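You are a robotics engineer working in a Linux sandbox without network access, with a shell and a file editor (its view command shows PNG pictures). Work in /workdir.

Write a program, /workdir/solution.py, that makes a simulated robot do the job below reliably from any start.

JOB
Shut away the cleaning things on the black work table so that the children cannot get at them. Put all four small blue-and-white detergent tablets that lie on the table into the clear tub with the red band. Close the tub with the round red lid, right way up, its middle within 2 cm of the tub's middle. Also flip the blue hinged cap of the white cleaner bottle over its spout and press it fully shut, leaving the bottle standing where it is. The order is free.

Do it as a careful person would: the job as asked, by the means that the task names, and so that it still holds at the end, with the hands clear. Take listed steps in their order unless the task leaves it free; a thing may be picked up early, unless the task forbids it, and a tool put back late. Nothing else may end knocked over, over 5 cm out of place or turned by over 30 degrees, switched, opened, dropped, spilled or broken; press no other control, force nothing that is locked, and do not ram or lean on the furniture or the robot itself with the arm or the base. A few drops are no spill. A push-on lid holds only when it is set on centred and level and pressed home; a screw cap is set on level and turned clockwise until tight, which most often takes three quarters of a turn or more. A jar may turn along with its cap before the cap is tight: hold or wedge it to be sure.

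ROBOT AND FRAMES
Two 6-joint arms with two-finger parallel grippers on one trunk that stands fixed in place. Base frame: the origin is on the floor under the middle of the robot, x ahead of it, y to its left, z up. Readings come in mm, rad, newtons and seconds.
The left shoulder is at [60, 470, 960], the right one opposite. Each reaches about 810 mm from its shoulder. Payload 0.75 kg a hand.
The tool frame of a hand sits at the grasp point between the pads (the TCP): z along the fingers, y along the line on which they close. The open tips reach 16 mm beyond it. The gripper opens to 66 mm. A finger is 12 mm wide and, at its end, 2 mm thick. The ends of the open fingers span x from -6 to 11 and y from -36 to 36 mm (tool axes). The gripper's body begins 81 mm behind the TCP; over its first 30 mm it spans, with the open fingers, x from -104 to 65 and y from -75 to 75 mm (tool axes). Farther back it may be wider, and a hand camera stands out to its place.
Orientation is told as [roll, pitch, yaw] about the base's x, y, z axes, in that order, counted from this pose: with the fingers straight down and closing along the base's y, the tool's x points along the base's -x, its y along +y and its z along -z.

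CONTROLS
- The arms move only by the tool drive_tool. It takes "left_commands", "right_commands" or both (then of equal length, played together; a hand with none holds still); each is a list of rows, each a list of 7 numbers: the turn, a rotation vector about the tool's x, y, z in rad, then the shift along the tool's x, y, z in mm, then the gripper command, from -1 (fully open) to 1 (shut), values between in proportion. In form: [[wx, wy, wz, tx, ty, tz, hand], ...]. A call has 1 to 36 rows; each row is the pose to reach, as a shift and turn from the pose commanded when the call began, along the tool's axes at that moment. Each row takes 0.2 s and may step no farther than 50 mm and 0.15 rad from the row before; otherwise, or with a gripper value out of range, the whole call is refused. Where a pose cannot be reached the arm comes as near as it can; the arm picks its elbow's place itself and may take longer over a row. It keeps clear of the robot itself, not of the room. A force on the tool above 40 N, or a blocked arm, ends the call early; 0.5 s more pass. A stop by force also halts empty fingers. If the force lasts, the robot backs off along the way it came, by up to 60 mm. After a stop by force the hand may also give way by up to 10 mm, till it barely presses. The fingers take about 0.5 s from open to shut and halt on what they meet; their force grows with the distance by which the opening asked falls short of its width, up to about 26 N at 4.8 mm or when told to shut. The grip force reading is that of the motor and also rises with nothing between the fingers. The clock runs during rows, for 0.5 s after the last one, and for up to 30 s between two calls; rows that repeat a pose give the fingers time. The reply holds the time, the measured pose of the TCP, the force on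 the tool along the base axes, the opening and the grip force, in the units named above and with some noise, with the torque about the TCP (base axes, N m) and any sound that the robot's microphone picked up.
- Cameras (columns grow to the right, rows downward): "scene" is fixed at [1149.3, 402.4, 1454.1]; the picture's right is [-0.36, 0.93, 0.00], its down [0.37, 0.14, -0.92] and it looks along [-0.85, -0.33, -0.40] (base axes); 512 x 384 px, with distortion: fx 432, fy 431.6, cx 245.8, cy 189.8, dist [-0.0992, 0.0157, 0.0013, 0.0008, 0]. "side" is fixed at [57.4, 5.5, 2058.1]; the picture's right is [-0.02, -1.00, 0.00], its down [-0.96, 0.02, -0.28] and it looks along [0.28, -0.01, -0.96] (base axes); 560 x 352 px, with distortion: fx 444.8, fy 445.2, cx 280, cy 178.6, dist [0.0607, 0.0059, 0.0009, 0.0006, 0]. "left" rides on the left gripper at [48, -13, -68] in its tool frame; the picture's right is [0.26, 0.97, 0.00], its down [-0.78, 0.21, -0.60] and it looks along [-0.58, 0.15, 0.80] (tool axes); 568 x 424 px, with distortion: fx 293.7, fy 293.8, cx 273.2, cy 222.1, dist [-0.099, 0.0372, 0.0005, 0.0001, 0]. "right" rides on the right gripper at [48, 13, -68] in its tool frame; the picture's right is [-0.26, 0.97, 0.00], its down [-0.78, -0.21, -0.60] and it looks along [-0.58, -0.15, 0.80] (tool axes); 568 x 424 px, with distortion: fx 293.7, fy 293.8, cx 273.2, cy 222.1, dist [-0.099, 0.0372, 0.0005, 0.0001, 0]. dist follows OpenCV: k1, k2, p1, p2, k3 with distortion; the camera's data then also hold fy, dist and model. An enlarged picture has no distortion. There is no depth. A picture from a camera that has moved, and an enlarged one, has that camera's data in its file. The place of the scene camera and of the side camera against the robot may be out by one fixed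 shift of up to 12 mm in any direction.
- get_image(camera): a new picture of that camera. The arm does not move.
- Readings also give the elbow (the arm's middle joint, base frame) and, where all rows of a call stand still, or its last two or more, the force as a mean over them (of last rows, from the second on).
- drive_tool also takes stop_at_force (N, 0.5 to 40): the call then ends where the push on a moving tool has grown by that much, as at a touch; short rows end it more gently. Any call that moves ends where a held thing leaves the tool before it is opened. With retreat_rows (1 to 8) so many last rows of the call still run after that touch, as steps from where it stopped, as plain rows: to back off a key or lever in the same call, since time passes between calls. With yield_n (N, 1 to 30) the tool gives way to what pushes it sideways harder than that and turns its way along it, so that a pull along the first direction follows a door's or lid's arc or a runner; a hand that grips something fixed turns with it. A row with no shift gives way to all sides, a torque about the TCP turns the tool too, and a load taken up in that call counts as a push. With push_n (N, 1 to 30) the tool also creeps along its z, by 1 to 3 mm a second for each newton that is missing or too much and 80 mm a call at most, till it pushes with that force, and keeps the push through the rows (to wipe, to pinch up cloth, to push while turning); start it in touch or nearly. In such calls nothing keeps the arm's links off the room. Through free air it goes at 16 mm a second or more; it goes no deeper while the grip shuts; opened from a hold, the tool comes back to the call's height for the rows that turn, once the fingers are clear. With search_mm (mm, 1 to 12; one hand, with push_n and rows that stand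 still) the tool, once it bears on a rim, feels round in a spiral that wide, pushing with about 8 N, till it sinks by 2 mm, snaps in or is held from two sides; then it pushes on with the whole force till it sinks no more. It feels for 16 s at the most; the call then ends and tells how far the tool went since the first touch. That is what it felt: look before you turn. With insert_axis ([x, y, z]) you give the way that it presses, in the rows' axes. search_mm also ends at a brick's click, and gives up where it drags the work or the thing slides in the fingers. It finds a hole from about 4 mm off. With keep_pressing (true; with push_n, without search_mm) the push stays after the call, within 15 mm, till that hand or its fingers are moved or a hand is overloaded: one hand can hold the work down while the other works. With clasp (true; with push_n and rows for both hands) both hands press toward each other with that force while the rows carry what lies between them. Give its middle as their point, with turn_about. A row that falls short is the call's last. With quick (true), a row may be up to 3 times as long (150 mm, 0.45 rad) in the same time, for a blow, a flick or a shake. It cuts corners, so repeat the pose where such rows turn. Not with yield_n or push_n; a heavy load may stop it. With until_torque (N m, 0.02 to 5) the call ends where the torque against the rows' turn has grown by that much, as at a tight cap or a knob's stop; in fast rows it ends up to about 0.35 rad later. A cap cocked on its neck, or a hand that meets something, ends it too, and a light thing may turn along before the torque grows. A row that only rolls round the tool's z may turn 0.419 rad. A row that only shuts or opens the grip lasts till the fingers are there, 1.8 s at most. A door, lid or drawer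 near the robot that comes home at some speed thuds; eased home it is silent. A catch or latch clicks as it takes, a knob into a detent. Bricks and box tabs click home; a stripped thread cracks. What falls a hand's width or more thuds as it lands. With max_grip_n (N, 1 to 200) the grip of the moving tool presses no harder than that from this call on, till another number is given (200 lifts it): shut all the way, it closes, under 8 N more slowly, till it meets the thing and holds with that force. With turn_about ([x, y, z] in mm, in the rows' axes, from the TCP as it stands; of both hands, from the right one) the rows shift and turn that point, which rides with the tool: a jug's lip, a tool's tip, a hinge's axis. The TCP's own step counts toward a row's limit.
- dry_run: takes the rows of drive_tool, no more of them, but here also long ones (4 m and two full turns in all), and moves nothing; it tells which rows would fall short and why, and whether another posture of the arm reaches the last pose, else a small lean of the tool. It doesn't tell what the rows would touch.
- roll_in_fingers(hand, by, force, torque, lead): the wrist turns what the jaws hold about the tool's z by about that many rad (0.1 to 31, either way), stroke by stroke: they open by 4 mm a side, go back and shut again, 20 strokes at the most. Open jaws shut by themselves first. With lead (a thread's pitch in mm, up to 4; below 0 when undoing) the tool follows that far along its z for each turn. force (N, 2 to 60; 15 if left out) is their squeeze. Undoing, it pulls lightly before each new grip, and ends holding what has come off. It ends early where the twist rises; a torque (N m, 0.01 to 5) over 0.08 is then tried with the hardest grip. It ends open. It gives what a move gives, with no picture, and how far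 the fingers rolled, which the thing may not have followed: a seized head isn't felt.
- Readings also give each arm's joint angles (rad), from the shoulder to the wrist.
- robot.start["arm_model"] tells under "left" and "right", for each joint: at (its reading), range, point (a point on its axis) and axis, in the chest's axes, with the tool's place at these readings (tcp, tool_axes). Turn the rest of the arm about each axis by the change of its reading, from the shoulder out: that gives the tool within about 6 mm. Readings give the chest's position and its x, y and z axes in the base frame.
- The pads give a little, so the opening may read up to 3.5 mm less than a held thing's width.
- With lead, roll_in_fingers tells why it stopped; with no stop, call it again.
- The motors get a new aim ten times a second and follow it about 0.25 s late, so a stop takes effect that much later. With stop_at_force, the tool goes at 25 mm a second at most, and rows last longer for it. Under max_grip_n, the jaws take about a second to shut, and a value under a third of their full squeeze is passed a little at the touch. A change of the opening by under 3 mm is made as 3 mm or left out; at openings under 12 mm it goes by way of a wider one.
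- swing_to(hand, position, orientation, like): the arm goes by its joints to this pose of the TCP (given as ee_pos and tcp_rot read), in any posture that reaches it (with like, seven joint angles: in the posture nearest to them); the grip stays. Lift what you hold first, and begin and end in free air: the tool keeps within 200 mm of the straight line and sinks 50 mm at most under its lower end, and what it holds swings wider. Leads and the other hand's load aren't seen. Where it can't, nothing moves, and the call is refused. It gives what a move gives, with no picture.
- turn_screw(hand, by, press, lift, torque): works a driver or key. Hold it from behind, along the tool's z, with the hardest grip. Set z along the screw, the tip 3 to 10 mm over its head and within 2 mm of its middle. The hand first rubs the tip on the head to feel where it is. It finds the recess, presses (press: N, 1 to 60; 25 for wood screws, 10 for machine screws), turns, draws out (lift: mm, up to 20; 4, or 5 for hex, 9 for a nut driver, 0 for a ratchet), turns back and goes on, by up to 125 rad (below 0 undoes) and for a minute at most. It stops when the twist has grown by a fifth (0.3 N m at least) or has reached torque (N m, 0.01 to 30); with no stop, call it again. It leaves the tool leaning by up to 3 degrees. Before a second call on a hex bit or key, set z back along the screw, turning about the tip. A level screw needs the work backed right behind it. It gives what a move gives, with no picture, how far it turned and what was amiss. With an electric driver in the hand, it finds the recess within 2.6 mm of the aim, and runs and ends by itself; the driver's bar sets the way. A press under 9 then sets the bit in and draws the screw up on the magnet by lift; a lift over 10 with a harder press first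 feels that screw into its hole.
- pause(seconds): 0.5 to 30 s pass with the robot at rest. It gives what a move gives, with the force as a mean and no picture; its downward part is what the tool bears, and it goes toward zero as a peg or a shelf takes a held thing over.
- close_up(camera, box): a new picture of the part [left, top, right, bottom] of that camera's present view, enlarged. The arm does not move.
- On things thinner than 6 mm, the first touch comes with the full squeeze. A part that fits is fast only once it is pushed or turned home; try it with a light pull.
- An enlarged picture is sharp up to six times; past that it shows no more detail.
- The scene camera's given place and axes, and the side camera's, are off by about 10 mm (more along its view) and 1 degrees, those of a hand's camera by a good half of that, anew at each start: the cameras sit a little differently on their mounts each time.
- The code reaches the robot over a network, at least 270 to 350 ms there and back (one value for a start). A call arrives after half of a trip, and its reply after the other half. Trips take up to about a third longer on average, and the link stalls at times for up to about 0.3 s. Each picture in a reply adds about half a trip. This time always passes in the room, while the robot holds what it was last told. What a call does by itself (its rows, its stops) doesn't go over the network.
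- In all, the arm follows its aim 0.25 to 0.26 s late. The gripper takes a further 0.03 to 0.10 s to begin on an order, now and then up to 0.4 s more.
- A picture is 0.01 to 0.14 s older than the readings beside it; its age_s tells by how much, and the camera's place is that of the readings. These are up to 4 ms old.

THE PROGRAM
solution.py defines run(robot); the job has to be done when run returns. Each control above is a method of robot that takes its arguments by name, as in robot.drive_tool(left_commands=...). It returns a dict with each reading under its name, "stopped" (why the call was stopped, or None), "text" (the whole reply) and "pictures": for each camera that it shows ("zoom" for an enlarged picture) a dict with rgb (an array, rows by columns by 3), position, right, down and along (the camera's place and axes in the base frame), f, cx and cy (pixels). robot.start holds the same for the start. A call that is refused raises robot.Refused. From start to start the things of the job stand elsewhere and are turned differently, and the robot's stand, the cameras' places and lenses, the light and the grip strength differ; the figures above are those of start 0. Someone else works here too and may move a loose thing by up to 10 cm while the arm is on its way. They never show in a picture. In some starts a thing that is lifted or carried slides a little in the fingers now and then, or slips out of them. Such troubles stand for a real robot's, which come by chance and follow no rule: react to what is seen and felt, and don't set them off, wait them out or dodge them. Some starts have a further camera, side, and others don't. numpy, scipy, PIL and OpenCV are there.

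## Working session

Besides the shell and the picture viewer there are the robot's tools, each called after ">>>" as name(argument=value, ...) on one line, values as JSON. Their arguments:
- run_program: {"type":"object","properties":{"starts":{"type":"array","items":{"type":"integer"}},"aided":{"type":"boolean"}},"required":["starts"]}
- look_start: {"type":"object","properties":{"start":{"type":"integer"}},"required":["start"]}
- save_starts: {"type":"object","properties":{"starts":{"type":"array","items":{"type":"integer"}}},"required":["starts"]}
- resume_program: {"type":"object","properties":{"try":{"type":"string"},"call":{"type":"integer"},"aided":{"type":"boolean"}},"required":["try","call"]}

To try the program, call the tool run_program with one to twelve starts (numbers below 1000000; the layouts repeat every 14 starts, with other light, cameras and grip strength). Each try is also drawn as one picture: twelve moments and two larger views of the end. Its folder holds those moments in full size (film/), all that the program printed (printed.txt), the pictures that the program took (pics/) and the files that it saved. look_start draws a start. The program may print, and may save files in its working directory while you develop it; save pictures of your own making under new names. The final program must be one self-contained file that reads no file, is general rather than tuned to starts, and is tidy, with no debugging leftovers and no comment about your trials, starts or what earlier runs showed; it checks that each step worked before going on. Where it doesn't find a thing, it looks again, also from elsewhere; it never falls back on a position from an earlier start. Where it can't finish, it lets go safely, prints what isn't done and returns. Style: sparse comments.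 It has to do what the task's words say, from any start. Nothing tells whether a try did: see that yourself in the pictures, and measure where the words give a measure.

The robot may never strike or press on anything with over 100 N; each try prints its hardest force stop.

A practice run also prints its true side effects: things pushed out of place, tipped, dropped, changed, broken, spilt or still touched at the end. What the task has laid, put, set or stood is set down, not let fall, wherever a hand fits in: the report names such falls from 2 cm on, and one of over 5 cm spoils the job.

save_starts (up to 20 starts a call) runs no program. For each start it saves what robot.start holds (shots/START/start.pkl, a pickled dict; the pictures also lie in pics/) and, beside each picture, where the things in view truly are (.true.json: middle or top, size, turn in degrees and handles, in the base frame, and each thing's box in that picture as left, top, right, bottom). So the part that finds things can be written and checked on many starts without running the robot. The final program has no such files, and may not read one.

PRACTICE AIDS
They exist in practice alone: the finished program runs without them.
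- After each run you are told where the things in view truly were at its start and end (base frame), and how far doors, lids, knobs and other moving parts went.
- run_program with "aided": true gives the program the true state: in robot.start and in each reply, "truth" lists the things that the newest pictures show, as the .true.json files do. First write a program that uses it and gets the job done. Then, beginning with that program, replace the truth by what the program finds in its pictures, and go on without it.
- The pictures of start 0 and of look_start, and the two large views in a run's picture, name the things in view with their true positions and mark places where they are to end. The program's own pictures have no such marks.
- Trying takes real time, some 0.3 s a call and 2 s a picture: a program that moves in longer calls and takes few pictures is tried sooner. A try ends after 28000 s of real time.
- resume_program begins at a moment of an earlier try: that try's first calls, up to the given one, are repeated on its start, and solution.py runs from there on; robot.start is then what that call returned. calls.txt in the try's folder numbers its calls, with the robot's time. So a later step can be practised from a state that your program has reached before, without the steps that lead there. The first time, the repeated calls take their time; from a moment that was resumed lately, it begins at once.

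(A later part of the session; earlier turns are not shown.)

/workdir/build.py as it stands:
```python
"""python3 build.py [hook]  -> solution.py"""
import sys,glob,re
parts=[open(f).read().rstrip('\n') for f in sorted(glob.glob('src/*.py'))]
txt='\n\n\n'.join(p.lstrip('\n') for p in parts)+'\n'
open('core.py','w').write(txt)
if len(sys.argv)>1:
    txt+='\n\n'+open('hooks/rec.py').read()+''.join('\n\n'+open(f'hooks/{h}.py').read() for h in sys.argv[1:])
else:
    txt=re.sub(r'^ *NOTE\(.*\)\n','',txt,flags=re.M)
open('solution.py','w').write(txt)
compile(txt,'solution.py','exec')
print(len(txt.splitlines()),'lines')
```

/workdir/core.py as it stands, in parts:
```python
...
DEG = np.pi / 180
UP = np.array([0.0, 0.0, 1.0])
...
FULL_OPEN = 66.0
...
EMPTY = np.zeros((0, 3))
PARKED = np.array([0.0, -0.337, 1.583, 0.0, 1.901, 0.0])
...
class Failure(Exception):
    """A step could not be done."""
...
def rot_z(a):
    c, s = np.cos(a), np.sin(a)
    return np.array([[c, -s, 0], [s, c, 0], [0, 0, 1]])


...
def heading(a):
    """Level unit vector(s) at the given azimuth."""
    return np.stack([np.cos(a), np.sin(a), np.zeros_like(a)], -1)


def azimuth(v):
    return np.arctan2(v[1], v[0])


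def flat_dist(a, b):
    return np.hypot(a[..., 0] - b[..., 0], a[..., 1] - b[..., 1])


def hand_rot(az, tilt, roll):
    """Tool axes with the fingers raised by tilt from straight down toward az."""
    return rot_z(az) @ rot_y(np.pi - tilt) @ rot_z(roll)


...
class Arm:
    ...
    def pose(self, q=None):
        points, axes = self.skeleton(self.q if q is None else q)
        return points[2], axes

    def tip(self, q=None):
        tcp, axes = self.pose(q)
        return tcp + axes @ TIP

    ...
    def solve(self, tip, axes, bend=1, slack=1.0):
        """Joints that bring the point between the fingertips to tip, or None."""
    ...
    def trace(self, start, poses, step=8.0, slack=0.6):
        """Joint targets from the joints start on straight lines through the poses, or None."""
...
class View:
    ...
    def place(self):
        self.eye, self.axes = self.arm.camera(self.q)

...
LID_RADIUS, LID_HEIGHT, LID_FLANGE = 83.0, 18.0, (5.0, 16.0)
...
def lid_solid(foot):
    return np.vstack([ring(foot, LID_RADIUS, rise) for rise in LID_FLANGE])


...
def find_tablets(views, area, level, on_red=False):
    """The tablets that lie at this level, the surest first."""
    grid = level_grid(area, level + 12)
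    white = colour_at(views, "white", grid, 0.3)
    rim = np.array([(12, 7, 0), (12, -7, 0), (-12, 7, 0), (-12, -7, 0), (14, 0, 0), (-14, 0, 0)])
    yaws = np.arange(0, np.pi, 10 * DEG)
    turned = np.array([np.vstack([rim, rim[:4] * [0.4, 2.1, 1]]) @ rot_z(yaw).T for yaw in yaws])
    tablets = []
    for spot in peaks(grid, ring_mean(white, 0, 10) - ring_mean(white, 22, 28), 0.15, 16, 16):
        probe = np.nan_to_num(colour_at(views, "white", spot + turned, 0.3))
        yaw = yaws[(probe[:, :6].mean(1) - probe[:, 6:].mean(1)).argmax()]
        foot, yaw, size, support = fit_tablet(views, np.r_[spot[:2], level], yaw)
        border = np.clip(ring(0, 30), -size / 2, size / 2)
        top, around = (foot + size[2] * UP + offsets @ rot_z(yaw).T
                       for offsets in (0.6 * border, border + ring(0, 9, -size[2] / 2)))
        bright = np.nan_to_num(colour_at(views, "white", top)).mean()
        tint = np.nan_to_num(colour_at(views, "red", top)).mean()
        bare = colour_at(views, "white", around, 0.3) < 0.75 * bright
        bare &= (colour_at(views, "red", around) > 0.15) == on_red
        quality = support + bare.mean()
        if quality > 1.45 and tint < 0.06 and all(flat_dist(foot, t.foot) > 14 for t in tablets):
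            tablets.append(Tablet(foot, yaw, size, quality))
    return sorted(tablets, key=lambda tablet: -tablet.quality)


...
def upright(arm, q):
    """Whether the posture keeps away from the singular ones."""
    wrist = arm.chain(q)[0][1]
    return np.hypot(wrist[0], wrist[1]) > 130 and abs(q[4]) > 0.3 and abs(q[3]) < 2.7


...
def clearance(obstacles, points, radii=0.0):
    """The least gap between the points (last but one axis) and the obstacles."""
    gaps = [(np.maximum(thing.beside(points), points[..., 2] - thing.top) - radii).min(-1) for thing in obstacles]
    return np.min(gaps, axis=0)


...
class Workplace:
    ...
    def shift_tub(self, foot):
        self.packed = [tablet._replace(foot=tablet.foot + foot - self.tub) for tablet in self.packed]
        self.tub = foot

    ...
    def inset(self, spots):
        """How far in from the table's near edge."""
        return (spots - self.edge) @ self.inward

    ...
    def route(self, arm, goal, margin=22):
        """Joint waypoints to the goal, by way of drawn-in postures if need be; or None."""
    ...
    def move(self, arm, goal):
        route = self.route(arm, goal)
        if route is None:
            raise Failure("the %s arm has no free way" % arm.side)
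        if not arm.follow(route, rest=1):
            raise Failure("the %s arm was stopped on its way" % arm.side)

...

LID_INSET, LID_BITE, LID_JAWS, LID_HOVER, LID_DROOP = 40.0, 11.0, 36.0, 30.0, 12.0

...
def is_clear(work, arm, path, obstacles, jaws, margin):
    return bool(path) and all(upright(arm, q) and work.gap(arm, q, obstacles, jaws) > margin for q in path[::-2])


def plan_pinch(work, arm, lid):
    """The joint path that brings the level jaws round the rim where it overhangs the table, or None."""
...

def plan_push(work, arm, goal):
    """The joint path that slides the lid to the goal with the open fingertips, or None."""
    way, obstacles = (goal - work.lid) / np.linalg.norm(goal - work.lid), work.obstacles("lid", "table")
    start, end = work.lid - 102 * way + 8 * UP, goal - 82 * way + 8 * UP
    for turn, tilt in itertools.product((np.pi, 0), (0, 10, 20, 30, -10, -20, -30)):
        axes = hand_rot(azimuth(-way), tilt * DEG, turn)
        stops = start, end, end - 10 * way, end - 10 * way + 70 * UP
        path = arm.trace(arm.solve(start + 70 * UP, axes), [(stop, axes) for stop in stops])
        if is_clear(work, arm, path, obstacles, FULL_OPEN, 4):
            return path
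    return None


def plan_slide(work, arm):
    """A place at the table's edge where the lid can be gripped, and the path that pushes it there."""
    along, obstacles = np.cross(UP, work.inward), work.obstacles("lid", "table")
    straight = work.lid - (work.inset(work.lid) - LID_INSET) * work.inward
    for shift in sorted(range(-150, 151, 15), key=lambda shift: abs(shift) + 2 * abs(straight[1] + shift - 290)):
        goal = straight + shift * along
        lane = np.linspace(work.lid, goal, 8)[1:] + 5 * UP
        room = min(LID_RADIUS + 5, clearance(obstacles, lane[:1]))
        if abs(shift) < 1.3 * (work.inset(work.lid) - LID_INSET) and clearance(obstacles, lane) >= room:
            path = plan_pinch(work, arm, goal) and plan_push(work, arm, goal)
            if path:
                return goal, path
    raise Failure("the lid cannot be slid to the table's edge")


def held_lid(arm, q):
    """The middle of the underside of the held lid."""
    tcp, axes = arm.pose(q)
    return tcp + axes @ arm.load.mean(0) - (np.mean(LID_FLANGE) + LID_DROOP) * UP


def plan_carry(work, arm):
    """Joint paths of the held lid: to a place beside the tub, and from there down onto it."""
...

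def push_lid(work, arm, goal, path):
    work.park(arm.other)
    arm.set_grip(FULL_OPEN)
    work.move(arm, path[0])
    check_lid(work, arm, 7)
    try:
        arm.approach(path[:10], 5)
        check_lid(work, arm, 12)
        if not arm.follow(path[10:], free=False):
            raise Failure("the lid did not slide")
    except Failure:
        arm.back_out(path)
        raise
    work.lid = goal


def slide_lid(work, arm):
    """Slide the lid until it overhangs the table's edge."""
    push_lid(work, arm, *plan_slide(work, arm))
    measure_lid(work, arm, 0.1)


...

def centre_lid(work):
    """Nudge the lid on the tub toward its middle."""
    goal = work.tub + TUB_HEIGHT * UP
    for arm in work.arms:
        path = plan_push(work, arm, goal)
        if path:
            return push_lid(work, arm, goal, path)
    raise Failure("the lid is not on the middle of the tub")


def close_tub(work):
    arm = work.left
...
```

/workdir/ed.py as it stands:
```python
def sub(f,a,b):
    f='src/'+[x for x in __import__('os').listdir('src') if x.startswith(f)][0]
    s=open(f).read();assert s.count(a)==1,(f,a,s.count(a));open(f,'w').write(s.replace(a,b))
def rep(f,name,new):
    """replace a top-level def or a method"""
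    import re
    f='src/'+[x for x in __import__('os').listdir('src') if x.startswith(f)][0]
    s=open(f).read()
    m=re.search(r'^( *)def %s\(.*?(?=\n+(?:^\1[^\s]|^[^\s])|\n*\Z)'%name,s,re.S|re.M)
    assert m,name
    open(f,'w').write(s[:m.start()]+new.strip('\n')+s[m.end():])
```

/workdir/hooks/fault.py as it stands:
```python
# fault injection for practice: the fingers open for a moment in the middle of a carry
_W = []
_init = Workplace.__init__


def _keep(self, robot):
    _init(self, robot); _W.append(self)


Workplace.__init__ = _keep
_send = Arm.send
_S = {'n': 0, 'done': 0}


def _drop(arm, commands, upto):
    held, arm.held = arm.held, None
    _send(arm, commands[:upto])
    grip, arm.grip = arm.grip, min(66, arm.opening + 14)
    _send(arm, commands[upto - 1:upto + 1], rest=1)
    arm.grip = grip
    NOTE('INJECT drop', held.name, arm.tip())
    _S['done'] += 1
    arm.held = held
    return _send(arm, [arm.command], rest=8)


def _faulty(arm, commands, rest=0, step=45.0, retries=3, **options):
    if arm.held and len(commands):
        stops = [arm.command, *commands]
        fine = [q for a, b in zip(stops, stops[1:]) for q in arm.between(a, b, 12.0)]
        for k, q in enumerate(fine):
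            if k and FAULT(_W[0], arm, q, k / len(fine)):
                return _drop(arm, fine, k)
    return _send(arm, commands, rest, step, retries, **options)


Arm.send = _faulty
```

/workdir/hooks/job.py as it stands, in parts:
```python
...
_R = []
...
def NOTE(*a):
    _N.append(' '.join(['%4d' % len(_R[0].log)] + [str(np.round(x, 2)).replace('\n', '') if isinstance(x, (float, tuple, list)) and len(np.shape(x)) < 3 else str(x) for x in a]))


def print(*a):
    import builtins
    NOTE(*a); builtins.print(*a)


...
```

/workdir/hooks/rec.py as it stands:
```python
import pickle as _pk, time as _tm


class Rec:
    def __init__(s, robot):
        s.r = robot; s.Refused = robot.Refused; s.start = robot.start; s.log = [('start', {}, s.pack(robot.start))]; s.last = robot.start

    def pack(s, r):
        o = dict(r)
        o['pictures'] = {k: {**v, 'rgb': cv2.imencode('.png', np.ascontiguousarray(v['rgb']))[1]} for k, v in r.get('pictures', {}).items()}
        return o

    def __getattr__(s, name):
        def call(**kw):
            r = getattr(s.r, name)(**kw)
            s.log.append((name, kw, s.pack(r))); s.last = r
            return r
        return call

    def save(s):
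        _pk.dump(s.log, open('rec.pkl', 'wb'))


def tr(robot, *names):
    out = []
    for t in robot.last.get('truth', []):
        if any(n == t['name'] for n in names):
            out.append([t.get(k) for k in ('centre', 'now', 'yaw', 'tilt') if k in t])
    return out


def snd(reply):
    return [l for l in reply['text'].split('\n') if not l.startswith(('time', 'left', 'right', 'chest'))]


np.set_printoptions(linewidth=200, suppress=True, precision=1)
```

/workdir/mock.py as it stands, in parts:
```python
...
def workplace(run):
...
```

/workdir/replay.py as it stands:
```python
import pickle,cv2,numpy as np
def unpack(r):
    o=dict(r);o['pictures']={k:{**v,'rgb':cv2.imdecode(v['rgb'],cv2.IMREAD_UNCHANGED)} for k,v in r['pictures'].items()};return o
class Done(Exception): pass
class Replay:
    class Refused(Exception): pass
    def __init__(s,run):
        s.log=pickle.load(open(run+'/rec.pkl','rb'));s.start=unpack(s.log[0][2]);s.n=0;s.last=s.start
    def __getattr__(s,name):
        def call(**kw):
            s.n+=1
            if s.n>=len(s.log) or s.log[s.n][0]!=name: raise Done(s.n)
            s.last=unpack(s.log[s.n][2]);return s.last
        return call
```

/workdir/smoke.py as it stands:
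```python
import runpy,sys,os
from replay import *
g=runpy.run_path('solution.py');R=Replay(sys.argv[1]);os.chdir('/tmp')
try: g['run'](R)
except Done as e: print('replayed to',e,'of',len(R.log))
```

```bash
cd /workdir; cat > t2.py <<'EOF'
from ed import *
sub('c_','if quality > 1.45 and tint','if quality > (1.1 if on_red else 1.45) and tint')
rep('g_','plan_push','''
def plan_push(work, lid, goal):
    """An arm and its joint path that slides the lid to the goal with the open fingertips, or None."""
    way, obstacles = (goal - lid) / np.linalg.norm(goal - lid), work.obstacles("lid", "table")
    start, end = lid - 102 * way + 8 * UP, goal - 82 * way + 8 * UP
    stops = start, end, end - 10 * way, end - 10 * way + 70 * UP
    for arm, turn, tilt in itertools.product(work.arms, (np.pi, 0), (0, 10, 20, 30, -10, -20, -30)):
        axes = hand_rot(azimuth(-way), tilt * DEG, turn)
        path = arm.trace(arm.solve(start + 70 * UP, axes), [(stop, axes) for stop in stops])
        if is_clear(work, arm, path, obstacles, FULL_OPEN, 4):
            return arm, path
    return None


def lane_is_free(work, lid, goal):
    obstacles, lane = work.obstacles("lid", "table"), np.linspace(lid, goal, 8)[1:] + 5 * UP
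    return clearance(obstacles, lane) >= min(LID_RADIUS + 5, clearance(obstacles, lane[:1]))
''')
rep('g_','plan_slide','''
def edge_places(work, arm):
    """Places of the lid along the table's edge where the arm can grip it, the handiest first."""
    along, middle = np.cross(UP, work.inward), work.lid - (work.inset(work.lid) - LID_INSET) * work.inward
    places = [middle + shift * along for shift in range(-300, 301, 15)]
    places.sort(key=lambda place: flat_dist(place, middle) + 2 * abs(place[1] - arm.shoulder[1] + 180))
    return [place for place in places if plan_pinch(work, arm, place)]


def plan_slide(work, arm):
    """The next push toward the table's edge, by a detour if need be: its goal, arm and joint path."""
    places = edge_places(work, arm)

    def to_edge(lid, slant):
        for goal in places:
            if flat_dist(goal, lid) < slant * abs(work.inset(lid) - LID_INSET) and lane_is_free(work, lid, goal):
                push = plan_push(work, lid, goal)
                if push:
                    return goal, *push
        return None

    plan = to_edge(work.lid, 1.65) or to_edge(work.lid, np.inf)
    if plan:
        return plan
    for length, az in itertools.product((40, 80, 130), range(0, 360, 30)):
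        goal = work.lid + length * heading(az * DEG)
        if work.inset(goal) > LID_INSET and lane_is_free(work, work.lid, goal):
            push = plan_push(work, work.lid, goal)
            if push and to_edge(goal, 3):
                return goal, *push
    raise Failure("the lid cannot be slid to the table's edge")
''')
sub('g_','def push_lid(work, arm, goal, path):','def push_lid(work, goal, arm, path):')
sub('g_','''    push_lid(work, arm, *plan_slide(work, arm))
    measure_lid''','''    goal, arm, path = plan_slide(work, arm)
    push_lid(work, goal, arm, path)
    measure_lid''')
rep('g_','centre_lid','''
def centre_lid(work):
    """Nudge the lid on the tub toward its middle."""
    offset = (work.tub - work.lid) * [1, 1, 0]
    for turn in np.array([0, 15, -15, 30, -30, 45, -45]) * DEG:
        goal = work.lid + np.cos(turn) * rot_z(turn) @ offset
        push = plan_push(work, work.lid, goal)
        if push:
            return push_lid(work, goal, *push)
    raise Failure("the lid is not on the middle of the tub")
''')
EOF
python3 t2.py; python3 build.py; ls sv; cat > t.py <<'EOF'
from mock import *
import sys
from multiprocessing import Pool
core.NOTE=lambda *a:None
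def one(k):
    w=workplace('sv/%d'%k);w.tablets=[];w.cap=w.cap._replace(swing=0.);lid0=w.lid.copy();arm=w.left;out=[]
    for d,a in [(0,0)]+[(100,a) for a in range(0,360,45)]+[(55,a) for a in range(20,360,90)]:
        w.lid=lid0+d*heading(a*DEG)
        if clearance(w.obstacles('lid','table'),w.lid[None]+5*UP)<80 or w.inset(w.lid)<15: out.append('-');continue
        t=time.time();s=''
        try:
            for _ in range(4):
                if w.inset(w.lid)<LID_INSET+12 and plan_pinch(w,arm,w.lid): s+='P';break
                goal,a2,path=plan_slide(w,arm);s+=a2.side[0];w.lid=goal
        except Failure: s+='X(%d,%d,i%d)'%(*w.lid[:2],w.inset(w.lid))
        out.append('%s%.0f'%(s,time.time()-t))
    return '%d '%k+' '.join(out)
if __name__=='__main__':
    with Pool(2) as p:
        for l in p.imap(one,sorted(int(x) for x in os.listdir('sv'))): print(l,flush=True)
EOF
OMP_NUM_THREADS=1 timeout 560 python3 t.py
```

```text
1696 lines
0
1
10
11
12
13
2
3
4
5
6
7
8
9
0 lP0 - lP0 lP0 lP0 P0 lP0 lP0 lP0 lP1 lP0 lP0 lP0
1 lP0 lP0 lP0 lP0 P0 - P0 lP0 lP0 lP0 lP0 P0 lP0
2 lP0 lP0 lP0 lP0 lP0 - P0 lP0 lP1 lP0 lP0 P0 lP0
3 lP0 lP0 lP1 lP0 P0 - P0 lP0 lP0 lP0 lP0 lP0 lP0
4 lP0 - - lP0 lP0 P0 lP0 lP1 lP0 lP5 lP0 lP0 lP0
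5 lP0 lP0 lP0 lP0 P0 - P0 lP0 lP1 lP0 lP0 lP0 lP0
6 lP0 lP2 lP0 lP0 lP0 - P0 lP0 lP0 lP0 lP0 P0 lP0
7 lP0 lP0 lP0 lP0 lP0 - P0 lP0 lP0 lP0 lP0 lP0 lP0
8 lP0 lP1 lP1 lP0 P0 - P0 lP1 lP0 lP0 lP0 lP0 lP0
9 lP0 - - lP0 lP0 P0 lP0 lP0 lP0 lP1 lP0 lP0 lP0
10 lP0 lP0 lP0 lP0 P0 - P0 lP1 lP1 lP0 lP0 P0 lP0
11 lP0 lP2 lP0 lP0 lP0 - lP0 lP0 lP0 lP0 lP0 lP0 lP0
12 lP0 lP1 lP0 lP0 P0 - P0 lP0 lP0 lP0 lP0 lP0 lP0
13 lP0 lP0 lP0 lP0 - - - lP0 lP0 lP0 P0 - lP0
```

```bash
cd /workdir; cat > t.py <<'EOF'
from mock import *
import sys
from multiprocessing import Pool
core.NOTE=lambda *a:None
def carry(w,arm):
    lid=w.lid;path=plan_pinch(w,arm,lid);arm.q=arm.aim=path[-1];arm.opening=12
    (tcp,axes),tip=arm.pose(arm.aim),arm.tip(arm.aim)
    lift=arm.trace(arm.aim,[(tip+r*UP+s*w.inward,axes) for r,s in((20,0),(30,30),(115,30))],6.,.2)
    if not lift: return 'n'
    arm.load=(lid_solid(lid)-tcp)@axes;w.lid=None;arm.q=arm.aim=lift[-1];s=''
    for h in (30,45):
        core.LID_HOVER=h
        try: plan_carry(w,arm);s+='c'
        except Failure: s+='#'
    arm.load=EMPTY;arm.q=arm.aim=PARKED.copy();arm.opening=66
    return s
def one(k):
    w=workplace('sv/%d'%k);w.tablets=[];w.cap=w.cap._replace(swing=0.);lid0=w.lid.copy();arm=w.left;out=[]
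    for p in [lid0]+[w.tub+152*heading(a*DEG) for a in (90,120,150,180,210)]:
        w.lid=p
        if clearance(w.obstacles('lid','table','tub'),w.lid[None]+5*UP)<80 or w.inset(w.lid)<15: out.append('-');continue
        t=time.time();s=''
        try:
            for _ in range(4):
                if w.inset(w.lid)<LID_INSET+12 and plan_pinch(w,arm,w.lid): s+='P'+carry(w,arm);break
                goal,a2,path=plan_slide(w,arm);s+=a2.side[0];w.lid=goal
        except Failure: s+='X(%d,%d,i%d)'%(*w.lid[:2],w.inset(w.lid))
        out.append('%s%.0f'%(s,time.time()-t))
    core.push_lid=lambda w,goal,arm,path:out.append('%s%d'%(arm.side[0],flat_dist(goal,w.tub)))
    out.append('|')
    for a in range(0,360,45):
        w.lid=w.tub+75*UP+24*heading(a*DEG)
        try: core.centre_lid(w)
        except Failure: out.append('x')
    return '%d '%k+' '.join(out)
if __name__=='__main__':
    with Pool(2) as p:
        for l in p.imap(one,sorted(int(x) for x in os.listdir('sv'))): print(l,flush=True)
EOF
OMP_NUM_THREADS=1 timeout 560 python3 t.py
```

```text
0 lPcc0 lPcc0 lPcc1 llPcc3 lPcc0 X(386,-1,i116)1 | x l16 l0 l0 l0 l16 x x
1 lPcc0 X(500,115,i227)0 llPcc1 llPcc1 rPcc0 X(368,-112,i99)1 | x x l6 l0 r0 r6 x x
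2 lPcc0 X(501,299,i277)2 lPcc0 lPcc1 lPcc1 X(370,71,i145)1 | x l16 l0 l0 l0 l12 x x
3 lPcc0 X(587,241,i267)0 lPcc0 lPcc1 lPcc1 - | x x l6 l0 l0 l16 x x
4 lPcc0 lPcc0 lPcc1 lPcc1 lPcc1 X(361,43,i133)1 | x l16 l0 l0 l0 l12 x x
5 lPcc0 X(503,215,i278)2 lPcc1 llPcc4 lPcc1 - | x l16 l0 l0 l0 l16 x x
6 lPcc0 lPcc0 lPcc1 lPcc1 lPcc1 X(391,53,i117)1 | x l16 l0 l0 l0 l12 x x
7 lPcc0 lPcc0 lPcc0 lPcc1 lPcc1 X(397,92,i121)2 | x l16 l0 l0 l0 l12 x x
8 lPcc0 lPcc0 lPcc1 lPcc1 lPcc0 X(342,4,i73)0 | x l16 l0 l0 l0 r0 r16 x
9 lPcc0 X(562,224,i287)0 lPcc1 llPcc3 lllPcc6 - | x x l6 l0 l0 l16 x x
10 lPcc0 lPcc0 lPcc1 lPcc1 lPcc0 X(384,9,i108)1 | x l16 l0 l0 l0 l16 x x
11 lPcc0 lPcc0 lPcc1 lPcc1 lPcc0 lPcc0 | x l12 l0 l0 l0 l6 x x
12 lPcc0 X(603,247,i273)0 lPcc1 lPcc1 lPcc1 X(471,19,i145)0 | x x l12 l0 l0 x x x
13 lPcc0 lPcc0 lPcc1 lPcc1 lPcc0 X(385,9,i117)1 | x l16 l0 l0 l0 l16 x x
```

```bash
cd /workdir; python3 - <<'EOF'
from ed import *
sub('g_','40.0, 11.0, 36.0, 30.0, 12.0','40.0, 11.0, 36.0, 40.0, 12.0')
EOF
sed -i 's/min(66, arm.opening + 14)/(66 if held.name == "lid" else arm.opening + 14)/' hooks/fault.py
cat > hooks/f_mix.py <<'EOF'
def MODE():
    c = next(t for t in _R[0].start['truth'] if t['name'] == 'detergent tub')['centre']
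    return {(519, 75): 'back', (498, 149): 'tub', (589, 80): 'bottle', (487, 122): 110, (502, 65): 75, (524, 172): 45}.get((int(c[0]), int(c[1])), 'late')


def once(key):
    new = key not in _S
    _S[key] = True
    if new:
        NOTE('INJECT', key)
    return new


_deliver, _set_down, _plan_carry, _plan_flip, _pick = deliver_tablet, set_down, plan_carry, plan_flip, pick_tablet


def deliver_tablet(work, arm):
    if MODE() == 45 and arm is work.left and once('onlid'):
        spot = work.lid + [-25, 0, 100]
        for az in (0, 1, -1, 2, -2):
            q = arm.solve(spot, hand_rot(az, 0.1, 0))
            if q is not None and upright(arm, q) and work.route(arm, q):
                work.move(arm, q)
                _drop(arm, [arm.command, arm.command], 1)
    if MODE() == 'tub' and once('tub'):
        work.shift_tub(work.tub + [-60, 60, 0])
    return _deliver(work, arm)


def set_down(arm, path, jaws):
    if MODE() == 'back' and once('back tablet'):
        raise Failure('injected')
    return _set_down(arm, path, jaws)


def plan_carry(work, arm):
    if MODE() == 'back' and work.lid is not None and once('back lid'):
        raise Failure('injected')
    if MODE() == 'late' and once('late tub'):
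        work.shift_tub(work.tub + [-30, 60, 0])
    return _plan_carry(work, arm)


def plan_flip(work):
    if MODE() == 'bottle' and once('bottle'):
        work.cap = work.cap._replace(top=work.cap.top + [-30, -40, 0])
    return _plan_flip(work)


def pick_tablet(work):
    if MODE() == 'late' and once('tablets'):
        work.tablets = [t._replace(foot=t.foot + [30, 40, 0]) for t in work.tablets]
    return _pick(work)


def FAULT(w, arm, q, share):
    if arm.held.name != 'lid' or _S.get('lid') or isinstance(MODE(), str):
        return False
    lid = held_lid(arm, q)
    _S['lid'] = lid[2] > w.level + 60 and flat_dist(lid, w.tub) < MODE()
    return _S['lid']
EOF
python3 build.py job fault f_mix; python3 smoke.py runs/023_start42
```

```text
1868 lines
Setback: injected.
replayed to 104 of 198
```

>>> run_program(starts=[42,44,45,46,47,49,50], aided=true)

```text
start 42: the program ran to its end; ended at 932 s after 389 calls; force stops 0; side effects: none; picture: runs/027_start42/film.png
truly, at the start (base frame, mm): detergent tablet middle [339.0, -39.0, 936.0], turned -159.0 degrees; detergent tub middle [519.0, 75.0, 966.0], turned -99.0 degrees; detergent tablet middle [323.0, 107.0, 936.0], turned -94.0 degrees; detergent tablet middle [603.0, 237.0, 936.0], turned -112.0 degrees; detergent tablet middle [380.0, -87.0, 936.0], turned 4.0 degrees; red tub lid middle [407.0, 359.0, 937.0], turned 120.0 degrees; cream cleaner flip lid middle [530.0, -70.0, 1142.0], turned to 150.0 degrees (shut 0.0, open 150.0); brass pestle middle [575.0, 635.0, 998.0], turned -90.0 degrees; sour cherry middle [593.0, 401.0, 942.0], turned -90.0 degrees; sour cherry middle [593.0, 378.0, 942.0], turned -90.0 degrees; saucer middle [605.0, 390.0, 937.0],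 turned -90.0 degrees; sour cherry middle [616.0, 401.0, 942.0], turned -90.0 degrees; side plate middle [620.0, -455.0, 937.0], turned -90.0 degrees; sour cherry middle [616.0, 378.0, 942.0], turned -90.0 degrees; brass mortar middle [640.0, 540.0, 964.0], turned -90.0 degrees; pomegranate half middle [650.0, -294.0, 947.0], turned -90.0 degrees
truly, at the end (base frame, mm): detergent tablet middle [549.0, 74.0, 940.0], turned -51.0 degrees; detergent tub middle [519.0, 74.0, 966.0], turned -99.0 degrees; detergent tablet middle [531.0, 46.0, 940.0], turned 119.0 degrees; detergent tablet middle [557.0, 70.0, 956.0], turned 115.0 degrees; detergent tablet middle [538.0, 44.0, 956.0], turned -59.0 degrees; red tub lid middle [518.0, 71.0, 1012.0], turned 157.0 degrees; cream cleaner flip lid middle [490.0, -70.0, 1138.0], turned to 0.0 degrees (shut 0.0, open 150.0); brass pestle middle [575.0, 635.0, 998.0], turned -90.0 degrees; sour cherry middle [593.0, 401.0, 942.0], turned -90.0 degrees; sour cherry middle [593.0, 378.0, 942.0], turned -90.0 degrees; saucer middle [605.0, 390.0, 937.0], turned -90.0 degrees; sour cherry middle [616.0, 401.0, 942.0], turned -90.0 degrees; sour cherry middle [616.0, 378.0, 942.0], turned -90.0 degrees; side plate middle [620.0, -455.0, 937.0], turned -90.0 degrees; brass mortar middle [640.0, 540.0, 964.0], turned -90.0 degrees; cherry stoner plunger middle [730.0, 380.0, 1071.0], slid to -0.0 (shut 0.0, open 22.0)
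truly, parts that move: cream cleaner flip lid turns from 0 (shut) to 150 (open) degrees: 150 at the start, 0 to 150 on the way, 0 at the end; cherry stoner plunger slides from 0 (shut) to 22 (open) mm: -0 at the start, -0 to -0 on the way, -0 at the end; press lever turns from 0 (shut) to 62 (open) degrees: 0 at the start, 0 to 0 on the way, 0 at the end
Setback: injected.
Setback: the lid slipped out.
Setback: injected.
Done.

start 44: the program ran to its end; ended at 499 s after 199 calls; force stops 0; side effects: none; picture: runs/027_start44/film.png
truly, at the start (base frame, mm): detergent tablet middle [259.0, 123.0, 936.0], turned 147.0 degrees; detergent tub middle [498.0, 149.0, 966.0], turned -14.0 degrees; detergent tablet middle [288.0, 178.0, 936.0], turned 70.0 degrees; detergent tablet middle [493.0, 335.0, 936.0], turned -114.0 degrees; detergent tablet middle [270.0, -29.0, 936.0], turned -123.0 degrees; red tub lid middle [311.0, 328.0, 937.0], turned -96.0 degrees; cream cleaner flip lid middle [480.0, -20.0, 1142.0], turned to 150.0 degrees (shut 0.0, open 150.0); sour cherry middle [543.0, 451.0, 942.0], turned -90.0 degrees; sour cherry middle [543.0, 428.0, 942.0], turned -90.0 degrees; saucer middle [555.0, 440.0, 937.0], turned -90.0 degrees; sour cherry middle [566.0, 451.0, 942.0], turned -90.0 degrees; sour cherry middle [566.0, 428.0, 942.0], turned -90.0 degrees; side plate middle [570.0, -405.0, 937.0], turned -90.0 degrees; brass pestle middle [525.0, 685.0, 998.0], turned -90.0 degrees; brass mortar middle [590.0, 590.0, 964.0], turned -90.0 degrees; cherry stoner plunger middle [680.0, 430.0, 1071.0], slid to -0.0 (shut 0.0, open 22.0)
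truly, at the end (base frame, mm): detergent tablet middle [481.0, 141.0, 956.0], turned 84.0 degrees; detergent tub middle [498.0, 149.0, 966.0], turned -14.0 degrees; detergent tablet middle [481.0, 144.0, 940.0], turned 174.0 degrees; detergent tablet middle [525.0, 155.0, 940.0], turned 3.0 degrees; detergent tablet middle [529.0, 155.0, 956.0], turned 4.0 degrees; red tub lid middle [497.0, 147.0, 1011.0], turned -96.0 degrees; cream cleaner flip lid middle [440.0, -20.0, 1138.0], turned to -0.0 degrees (shut 0.0, open 150.0); sour cherry middle [543.0, 451.0, 942.0], turned -90.0 degrees; sour cherry middle [543.0, 428.0, 942.0], turned -90.0 degrees; saucer middle [555.0, 440.0, 937.0], turned -90.0 degrees; sour cherry middle [566.0, 451.0, 942.0], turned -90.0 degrees; sour cherry middle [566.0, 428.0, 942.0], turned -90.0 degrees; brass pestle middle [525.0, 685.0, 998.0], turned -90.0 degrees; side plate middle [570.0, -405.0, 937.0], turned -90.0 degrees; brass mortar middle [590.0, 590.0, 964.0], turned -90.0 degrees; cherry stoner plunger middle [680.0, 430.0, 1071.0], slid to -0.0 (shut 0.0, open 22.0)
truly, parts that move: cream cleaner flip lid turns from 0 (shut) to 150 (open) degrees: 150 at the start, 0 to 150 on the way, -0 at the end; cherry stoner plunger slides from 0 (shut) to 22 (open) mm: -0 at the start, -0 to -0 on the way, -0 at the end; press lever turns from 0 (shut) to 62 (open) degrees: 0 at the start, 0 to 0 on the way, 0 at the end
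Done.

start 45: the program ran to its end; ended at 583 s after 243 calls; force stops 0; side effects: none; picture: runs/027_start45/film.png
truly, at the start (base frame, mm): detergent tablet middle [402.0, 17.0, 936.0], turned 44.0 degrees; detergent tub middle [589.0, 80.0, 966.0], turned 82.0 degrees; detergent tablet middle [475.0, 67.0, 936.0], turned -12.0 degrees; detergent tablet middle [651.0, 242.0, 936.0], turned 143.0 degrees; detergent tablet middle [358.0, -114.0, 936.0], turned 174.0 degrees; red tub lid middle [437.0, 313.0, 937.0], turned -156.0 degrees; cream cleaner flip lid middle [580.0, -70.0, 1142.0], turned to 150.0 degrees (shut 0.0, open 150.0); brass pestle middle [625.0, 635.0, 998.0], turned -90.0 degrees; sour cherry middle [643.0, 401.0, 942.0], turned -90.0 degrees; sour cherry middle [643.0, 378.0, 942.0], turned -90.0 degrees; saucer middle [655.0, 390.0, 937.0], turned -90.0 degrees; sour cherry middle [666.0, 401.0, 942.0], turned -90.0 degrees; sour cherry middle [666.0, 378.0, 942.0], turned -90.0 degrees; side plate middle [670.0, -455.0, 937.0], turned -90.0 degrees; brass mortar middle [690.0, 540.0, 964.0], turned -90.0 degrees
truly, at the end (base frame, mm): detergent tablet middle [570.0, 107.0, 949.0], turned 56.0 degrees; detergent tub middle [589.0, 81.0, 966.0], turned 83.0 degrees; detergent tablet middle [619.0, 69.0, 940.0], turned -18.0 degrees; detergent tablet middle [617.0, 68.0, 956.0], turned 162.0 degrees; detergent tablet middle [589.0, 80.0, 949.0], turned 56.0 degrees; red tub lid middle [585.0, 78.0, 1012.0], turned -158.0 degrees; cream cleaner flip lid middle [540.0, -70.0, 1138.0], turned to 0.0 degrees (shut 0.0, open 150.0); brass pestle middle [625.0, 635.0, 998.0], turned -90.0 degrees; sour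 cherry middle [643.0, 401.0, 942.0], turned -90.0 degrees; sour cherry middle [643.0, 378.0, 942.0], turned -90.0 degrees; saucer middle [655.0, 390.0, 937.0], turned -90.0 degrees; sour cherry middle [666.0, 401.0, 942.0], turned -90.0 degrees; sour cherry middle [666.0, 378.0, 942.0], turned -90.0 degrees; side plate middle [670.0, -455.0, 937.0], turned -90.0 degrees; brass mortar middle [690.0, 540.0, 964.0], turned -90.0 degrees
truly, parts that move: cream cleaner flip lid turns from 0 (shut) to 150 (open) degrees: 150 at the start, 0 to 150 on the way, 0 at the end; cherry stoner plunger slides from 0 (shut) to 22 (open) mm: -0 at the start, -0 to -0 on the way, -0 at the end; press lever turns from 0 (shut) to 62 (open) degrees: 0 at the start, 0 to 0 on the way, 0 at the end
Setback: the bottle is not where it was.
Done.

start 46: the program ran to its end; ended at 618 s after 253 calls; force stops 0; side effects: none; picture: runs/027_start46/film.png
truly, at the start (base frame, mm): detergent tablet middle [368.0, -15.0, 936.0], turned -119.0 degrees; detergent tub middle [487.0, 122.0, 966.0], turned -87.0 degrees; detergent tablet middle [285.0, 162.0, 936.0], turned -95.0 degrees; detergent tablet middle [505.0, 256.0, 936.0], turned -49.0 degrees; detergent tablet middle [245.0, -111.0, 936.0], turned -107.0 degrees; red tub lid middle [372.0, 353.0, 937.0], turned 8.0 degrees; cream cleaner flip lid middle [480.0, -70.0, 1142.0], turned to 150.0 degrees (shut 0.0, open 150.0); brass pestle middle [525.0, 635.0, 998.0], turned -90.0 degrees; sour cherry middle [543.0, 401.0, 942.0], turned -90.0 degrees; sour cherry middle [543.0, 378.0, 942.0], turned -90.0 degrees; saucer middle [555.0, 390.0, 937.0], turned -90.0 degrees; side plate middle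 [570.0, -455.0, 937.0], turned -90.0 degrees; sour cherry middle [566.0, 401.0, 942.0], turned -90.0 degrees; sour cherry middle [566.0, 378.0, 942.0], turned -90.0 degrees; brass mortar middle [590.0, 540.0, 964.0], turned -90.0 degrees; cherry stoner plunger middle [680.0, 380.0, 1071.0], slid to -0.0 (shut 0.0, open 22.0)
truly, at the end (base frame, mm): detergent tablet middle [469.0, 120.0, 956.0], turned -109.0 degrees; detergent tub middle [487.0, 122.0, 966.0], turned -87.0 degrees; detergent tablet middle [501.0, 106.0, 940.0], turned 52.0 degrees; detergent tablet middle [470.0, 122.0, 940.0], turned 144.0 degrees; detergent tablet middle [506.0, 103.0, 956.0], turned -79.0 degrees; red tub lid middle [485.0, 120.0, 1012.0], turned 102.0 degrees; cream cleaner flip lid middle [440.0, -70.0, 1138.0], turned to 0.0 degrees (shut 0.0, open 150.0); brass pestle middle [525.0, 635.0, 998.0], turned -90.0 degrees; sour cherry middle [543.0, 401.0, 942.0], turned -90.0 degrees; sour cherry middle [543.0, 378.0, 942.0], turned -90.0 degrees; saucer middle [555.0, 390.0, 937.0], turned -90.0 degrees; sour cherry middle [566.0, 401.0, 942.0], turned -90.0 degrees; side plate middle [570.0, -455.0, 937.0], turned -90.0 degrees; sour cherry middle [566.0, 378.0, 942.0], turned -90.0 degrees; brass mortar middle [590.0, 540.0, 964.0], turned -90.0 degrees; cherry stoner plunger middle [680.0, 380.0, 1071.0], slid to -0.0 (shut 0.0, open 22.0)
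truly, parts that move: cream cleaner flip lid turns from 0 (shut) to 150 (open) degrees: 150 at the start, 0 to 150 on the way, 0 at the end; cherry stoner plunger slides from 0 (shut) to 22 (open) mm: -0 at the start, -0 to -0 on the way, -0 at the end; press lever turns from 0 (shut) to 62 (open) degrees: 0 at the start, 0 to 0 on the way, 0 at the end
Setback: the lid slipped out.
Done.

start 47: the program ran to its end; ended at 1044 s after 451 calls; force stops 0; side effects: none; picture: runs/027_start47/film.png
truly, at the start (base frame, mm): detergent tablet middle [243.0, 68.0, 936.0], turned 107.0 degrees; detergent tub middle [502.0, 65.0, 966.0], turned -178.0 degrees; detergent tablet middle [238.0, 127.0, 936.0], turned -47.0 degrees; detergent tablet middle [495.0, 192.0, 936.0], turned -6.0 degrees; detergent tablet middle [333.0, -75.0, 936.0], turned 159.0 degrees; red tub lid middle [330.0, 259.0, 937.0], turned -179.0 degrees; cream cleaner flip lid middle [480.0, -70.0, 1142.0], turned to 150.0 degrees (shut 0.0, open 150.0); brass pestle middle [525.0, 635.0, 998.0], turned -90.0 degrees; sour cherry middle [543.0, 401.0, 942.0], turned -90.0 degrees; sour cherry middle [543.0, 378.0, 942.0], turned -90.0 degrees; saucer middle [555.0, 390.0, 937.0], turned -90.0 degrees; sour cherry middle [566.0, 401.0, 942.0], turned -90.0 degrees; side plate middle [570.0, -455.0, 937.0], turned -90.0 degrees; sour cherry middle [566.0, 378.0, 942.0], turned -90.0 degrees; brass mortar middle [590.0, 540.0, 964.0], turned -90.0 degrees; cherry stoner plunger middle [680.0, 380.0, 1071.0], slid to -0.0 (shut 0.0, open 22.0)
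truly, at the end (base frame, mm): detergent tablet middle [529.0, 56.0, 940.0], turned -22.0 degrees; detergent tub middle [501.0, 66.0, 966.0], turned -178.0 degrees; detergent tablet middle [488.0, 40.0, 940.0], turned -172.0 degrees; detergent tablet middle [497.0, 41.0, 956.0], turned 117.0 degrees; detergent tablet middle [530.0, 61.0, 956.0], turned 159.0 degrees; red tub lid middle [500.0, 62.0, 1012.0], turned 179.0 degrees; cream cleaner flip lid middle [440.0, -70.0, 1138.0], turned to -0.0 degrees (shut 0.0, open 150.0); brass pestle middle [525.0, 635.0, 998.0], turned -90.0 degrees; sour cherry middle [543.0, 401.0, 942.0], turned -90.0 degrees; sour cherry middle [543.0, 378.0, 942.0], turned -90.0 degrees; saucer middle [555.0, 390.0, 937.0], turned -90.0 degrees; sour cherry middle [566.0, 401.0, 942.0], turned -90.0 degrees; side plate middle [570.0, -455.0, 937.0], turned -90.0 degrees; sour cherry middle [566.0, 378.0, 942.0], turned -90.0 degrees; brass mortar middle [590.0, 540.0, 964.0], turned -90.0 degrees; cherry stoner plunger middle [680.0, 380.0, 1071.0], slid to -0.0 (shut 0.0, open 22.0)
truly, parts that move: cream cleaner flip lid turns from 0 (shut) to 150 (open) degrees: 150 at the start, -0 to 150 on the way, -0 at the end; cherry stoner plunger slides from 0 (shut) to 22 (open) mm: -0 at the start, -0 to -0 on the way, -0 at the end; press lever turns from 0 (shut) to 62 (open) degrees: 0 at the start, 0 to 0 on the way, 0 at the end
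Setback: the lid is not where it was.
Setback: the lid slipped out.
Setback: the left arm has no free way.
Setback: the left arm has no free way.
Done.

start 49: the program ran to its end; ended at 1122 s after 483 calls; force stops 0; side effects: none; picture: runs/027_start49/film.png
truly, at the start (base frame, mm): detergent tablet middle [399.0, 51.0, 936.0], turned 152.0 degrees; detergent tub middle [524.0, 172.0, 966.0], turned 23.0 degrees; detergent tablet middle [400.0, 110.0, 936.0], turned 145.0 degrees; detergent tablet middle [548.0, 363.0, 936.0], turned -124.0 degrees; detergent tablet middle [453.0, -63.0, 936.0], turned 96.0 degrees; red tub lid middle [386.0, 420.0, 937.0], turned 131.0 degrees; cream cleaner flip lid middle [530.0, 30.0, 1142.0], turned to 150.0 degrees (shut 0.0, open 150.0); sour cherry middle [593.0, 478.0, 942.0], turned -90.0 degrees; sour cherry middle [593.0, 501.0, 942.0], turned -90.0 degrees; saucer middle [605.0, 490.0, 937.0], turned -90.0 degrees; sour cherry middle [616.0, 478.0, 942.0], turned -90.0 degrees; sour cherry middle [616.0, 501.0, 942.0], turned -90.0 degrees; side plate middle [620.0, -355.0, 937.0], turned -90.0 degrees; brass pestle middle [575.0, 735.0, 998.0], turned -90.0 degrees; brass mortar middle [640.0, 640.0, 964.0], turned -90.0 degrees; cherry stoner plunger middle [730.0, 480.0, 1071.0], slid to -0.0 (shut 0.0, open 22.0)
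truly, at the end (base frame, mm): detergent tablet middle [555.0, 187.0, 956.0], turned -172.0 degrees; detergent tub middle [524.0, 174.0, 966.0], turned 24.0 degrees; detergent tablet middle [555.0, 188.0, 940.0], turned -143.0 degrees; detergent tablet middle [518.0, 156.0, 940.0], turned 18.0 degrees; detergent tablet middle [513.0, 147.0, 956.0], turned 3.0 degrees; red tub lid middle [484.0, 181.0, 1013.0], turned 132.0 degrees; cream cleaner flip lid middle [490.0, 30.0, 1138.0], turned to 0.0 degrees (shut 0.0, open 150.0); sour cherry middle [593.0, 478.0, 942.0], turned -90.0 degrees; sour cherry middle [593.0, 501.0, 942.0], turned -90.0 degrees; saucer middle [605.0, 490.0, 937.0], turned -90.0 degrees; sour cherry middle [616.0, 478.0, 942.0], turned -90.0 degrees; sour cherry middle [616.0, 501.0, 942.0], turned -90.0 degrees; side plate middle [620.0, -355.0, 937.0], turned -90.0 degrees; brass pestle middle [575.0, 735.0, 998.0], turned -90.0 degrees; brass mortar middle [640.0, 640.0, 964.0], turned -90.0 degrees; cherry stoner plunger middle [730.0, 480.0, 1071.0], slid to -0.0 (shut 0.0, open 22.0)
truly, parts that move: cream cleaner flip lid turns from 0 (shut) to 150 (open) degrees: 150 at the start, 0 to 150 on the way, 0 at the end; cherry stoner plunger slides from 0 (shut) to 22 (open) mm: -0 at the start, -0 to -0 on the way, -0 at the end; press lever turns from 0 (shut) to 62 (open) degrees: 0 at the start, 0 to 0 on the way, 0 at the end
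Setback: the tablet slipped out.
Setback: the lid slipped out.
Setback: the tub is not where it was.
Setback: the tub is not where it was.
Setback: the tub is not where it was.
Setback: the tub is not where it was.
Setback: the tub is not where it was.
Not done: the tub is not closed.

start 50: the program ran to its end; ended at 563 s after 235 calls; force stops 0; side effects: none; picture: runs/027_start50/film.png
truly, at the start (base frame, mm): detergent tablet middle [351.0, 64.0, 936.0], turned -102.0 degrees; detergent tub middle [475.0, 83.0, 966.0], turned 1.0 degrees; detergent tablet middle [322.0, 143.0, 936.0], turned -98.0 degrees; detergent tablet middle [572.0, 266.0, 936.0], turned -7.0 degrees; detergent tablet middle [342.0, -75.0, 936.0], turned -110.0 degrees; red tub lid middle [375.0, 317.0, 937.0], turned -114.0 degrees; cream cleaner flip lid middle [530.0, -70.0, 1142.0], turned to 150.0 degrees (shut 0.0, open 150.0); brass pestle middle [575.0, 635.0, 998.0], turned -90.0 degrees; sour cherry middle [593.0, 401.0, 942.0], turned -90.0 degrees; sour cherry middle [593.0, 378.0, 942.0], turned -90.0 degrees; saucer middle [605.0, 390.0, 937.0], turned -90.0 degrees; side plate middle [620.0, -455.0, 937.0], turned -90.0 degrees; sour cherry middle [616.0, 401.0, 942.0], turned -90.0 degrees; sour cherry middle [616.0, 378.0, 942.0], turned -90.0 degrees; brass mortar middle [640.0, 540.0, 964.0], turned -90.0 degrees; pomegranate half middle [650.0, -294.0, 947.0], turned -90.0 degrees
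truly, at the end (base frame, mm): detergent tablet middle [465.0, 66.0, 956.0], turned -63.0 degrees; detergent tub middle [475.0, 83.0, 966.0], turned 1.0 degrees; detergent tablet middle [469.0, 65.0, 940.0], turned -151.0 degrees; detergent tablet middle [505.0, 89.0, 940.0], turned 26.0 degrees; detergent tablet middle [507.0, 90.0, 956.0], turned -26.0 degrees; red tub lid middle [474.0, 82.0, 1011.0], turned -113.0 degrees; cream cleaner flip lid middle [489.0, -70.0, 1138.0], turned to -0.0 degrees (shut 0.0, open 150.0); brass pestle middle [575.0, 635.0, 998.0], turned -90.0 degrees; sour cherry middle [593.0, 401.0, 942.0], turned -90.0 degrees; sour cherry middle [593.0, 378.0, 942.0], turned -90.0 degrees; saucer middle [605.0, 390.0, 937.0], turned -90.0 degrees; sour cherry middle [616.0, 401.0, 942.0], turned -90.0 degrees; side plate middle [620.0, -455.0, 937.0], turned -90.0 degrees; sour cherry middle [616.0, 378.0, 942.0], turned -90.0 degrees; brass mortar middle [640.0, 540.0, 964.0], turned -90.0 degrees; pomegranate half middle [650.0, -294.0, 947.0], turned -90.0 degrees
truly, parts that move: cream cleaner flip lid turns from 0 (shut) to 150 (open) degrees: 150 at the start, -0 to 150 on the way, -0 at the end; cherry stoner plunger slides from 0 (shut) to 22 (open) mm: -0 at the start, -0 to -0 on the way, -0 at the end; press lever turns from 0 (shut) to 62 (open) degrees: 0 at the start, 0 to 0 on the way, 0 at the end
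Setback: a tablet is not where it was.
Done.
```

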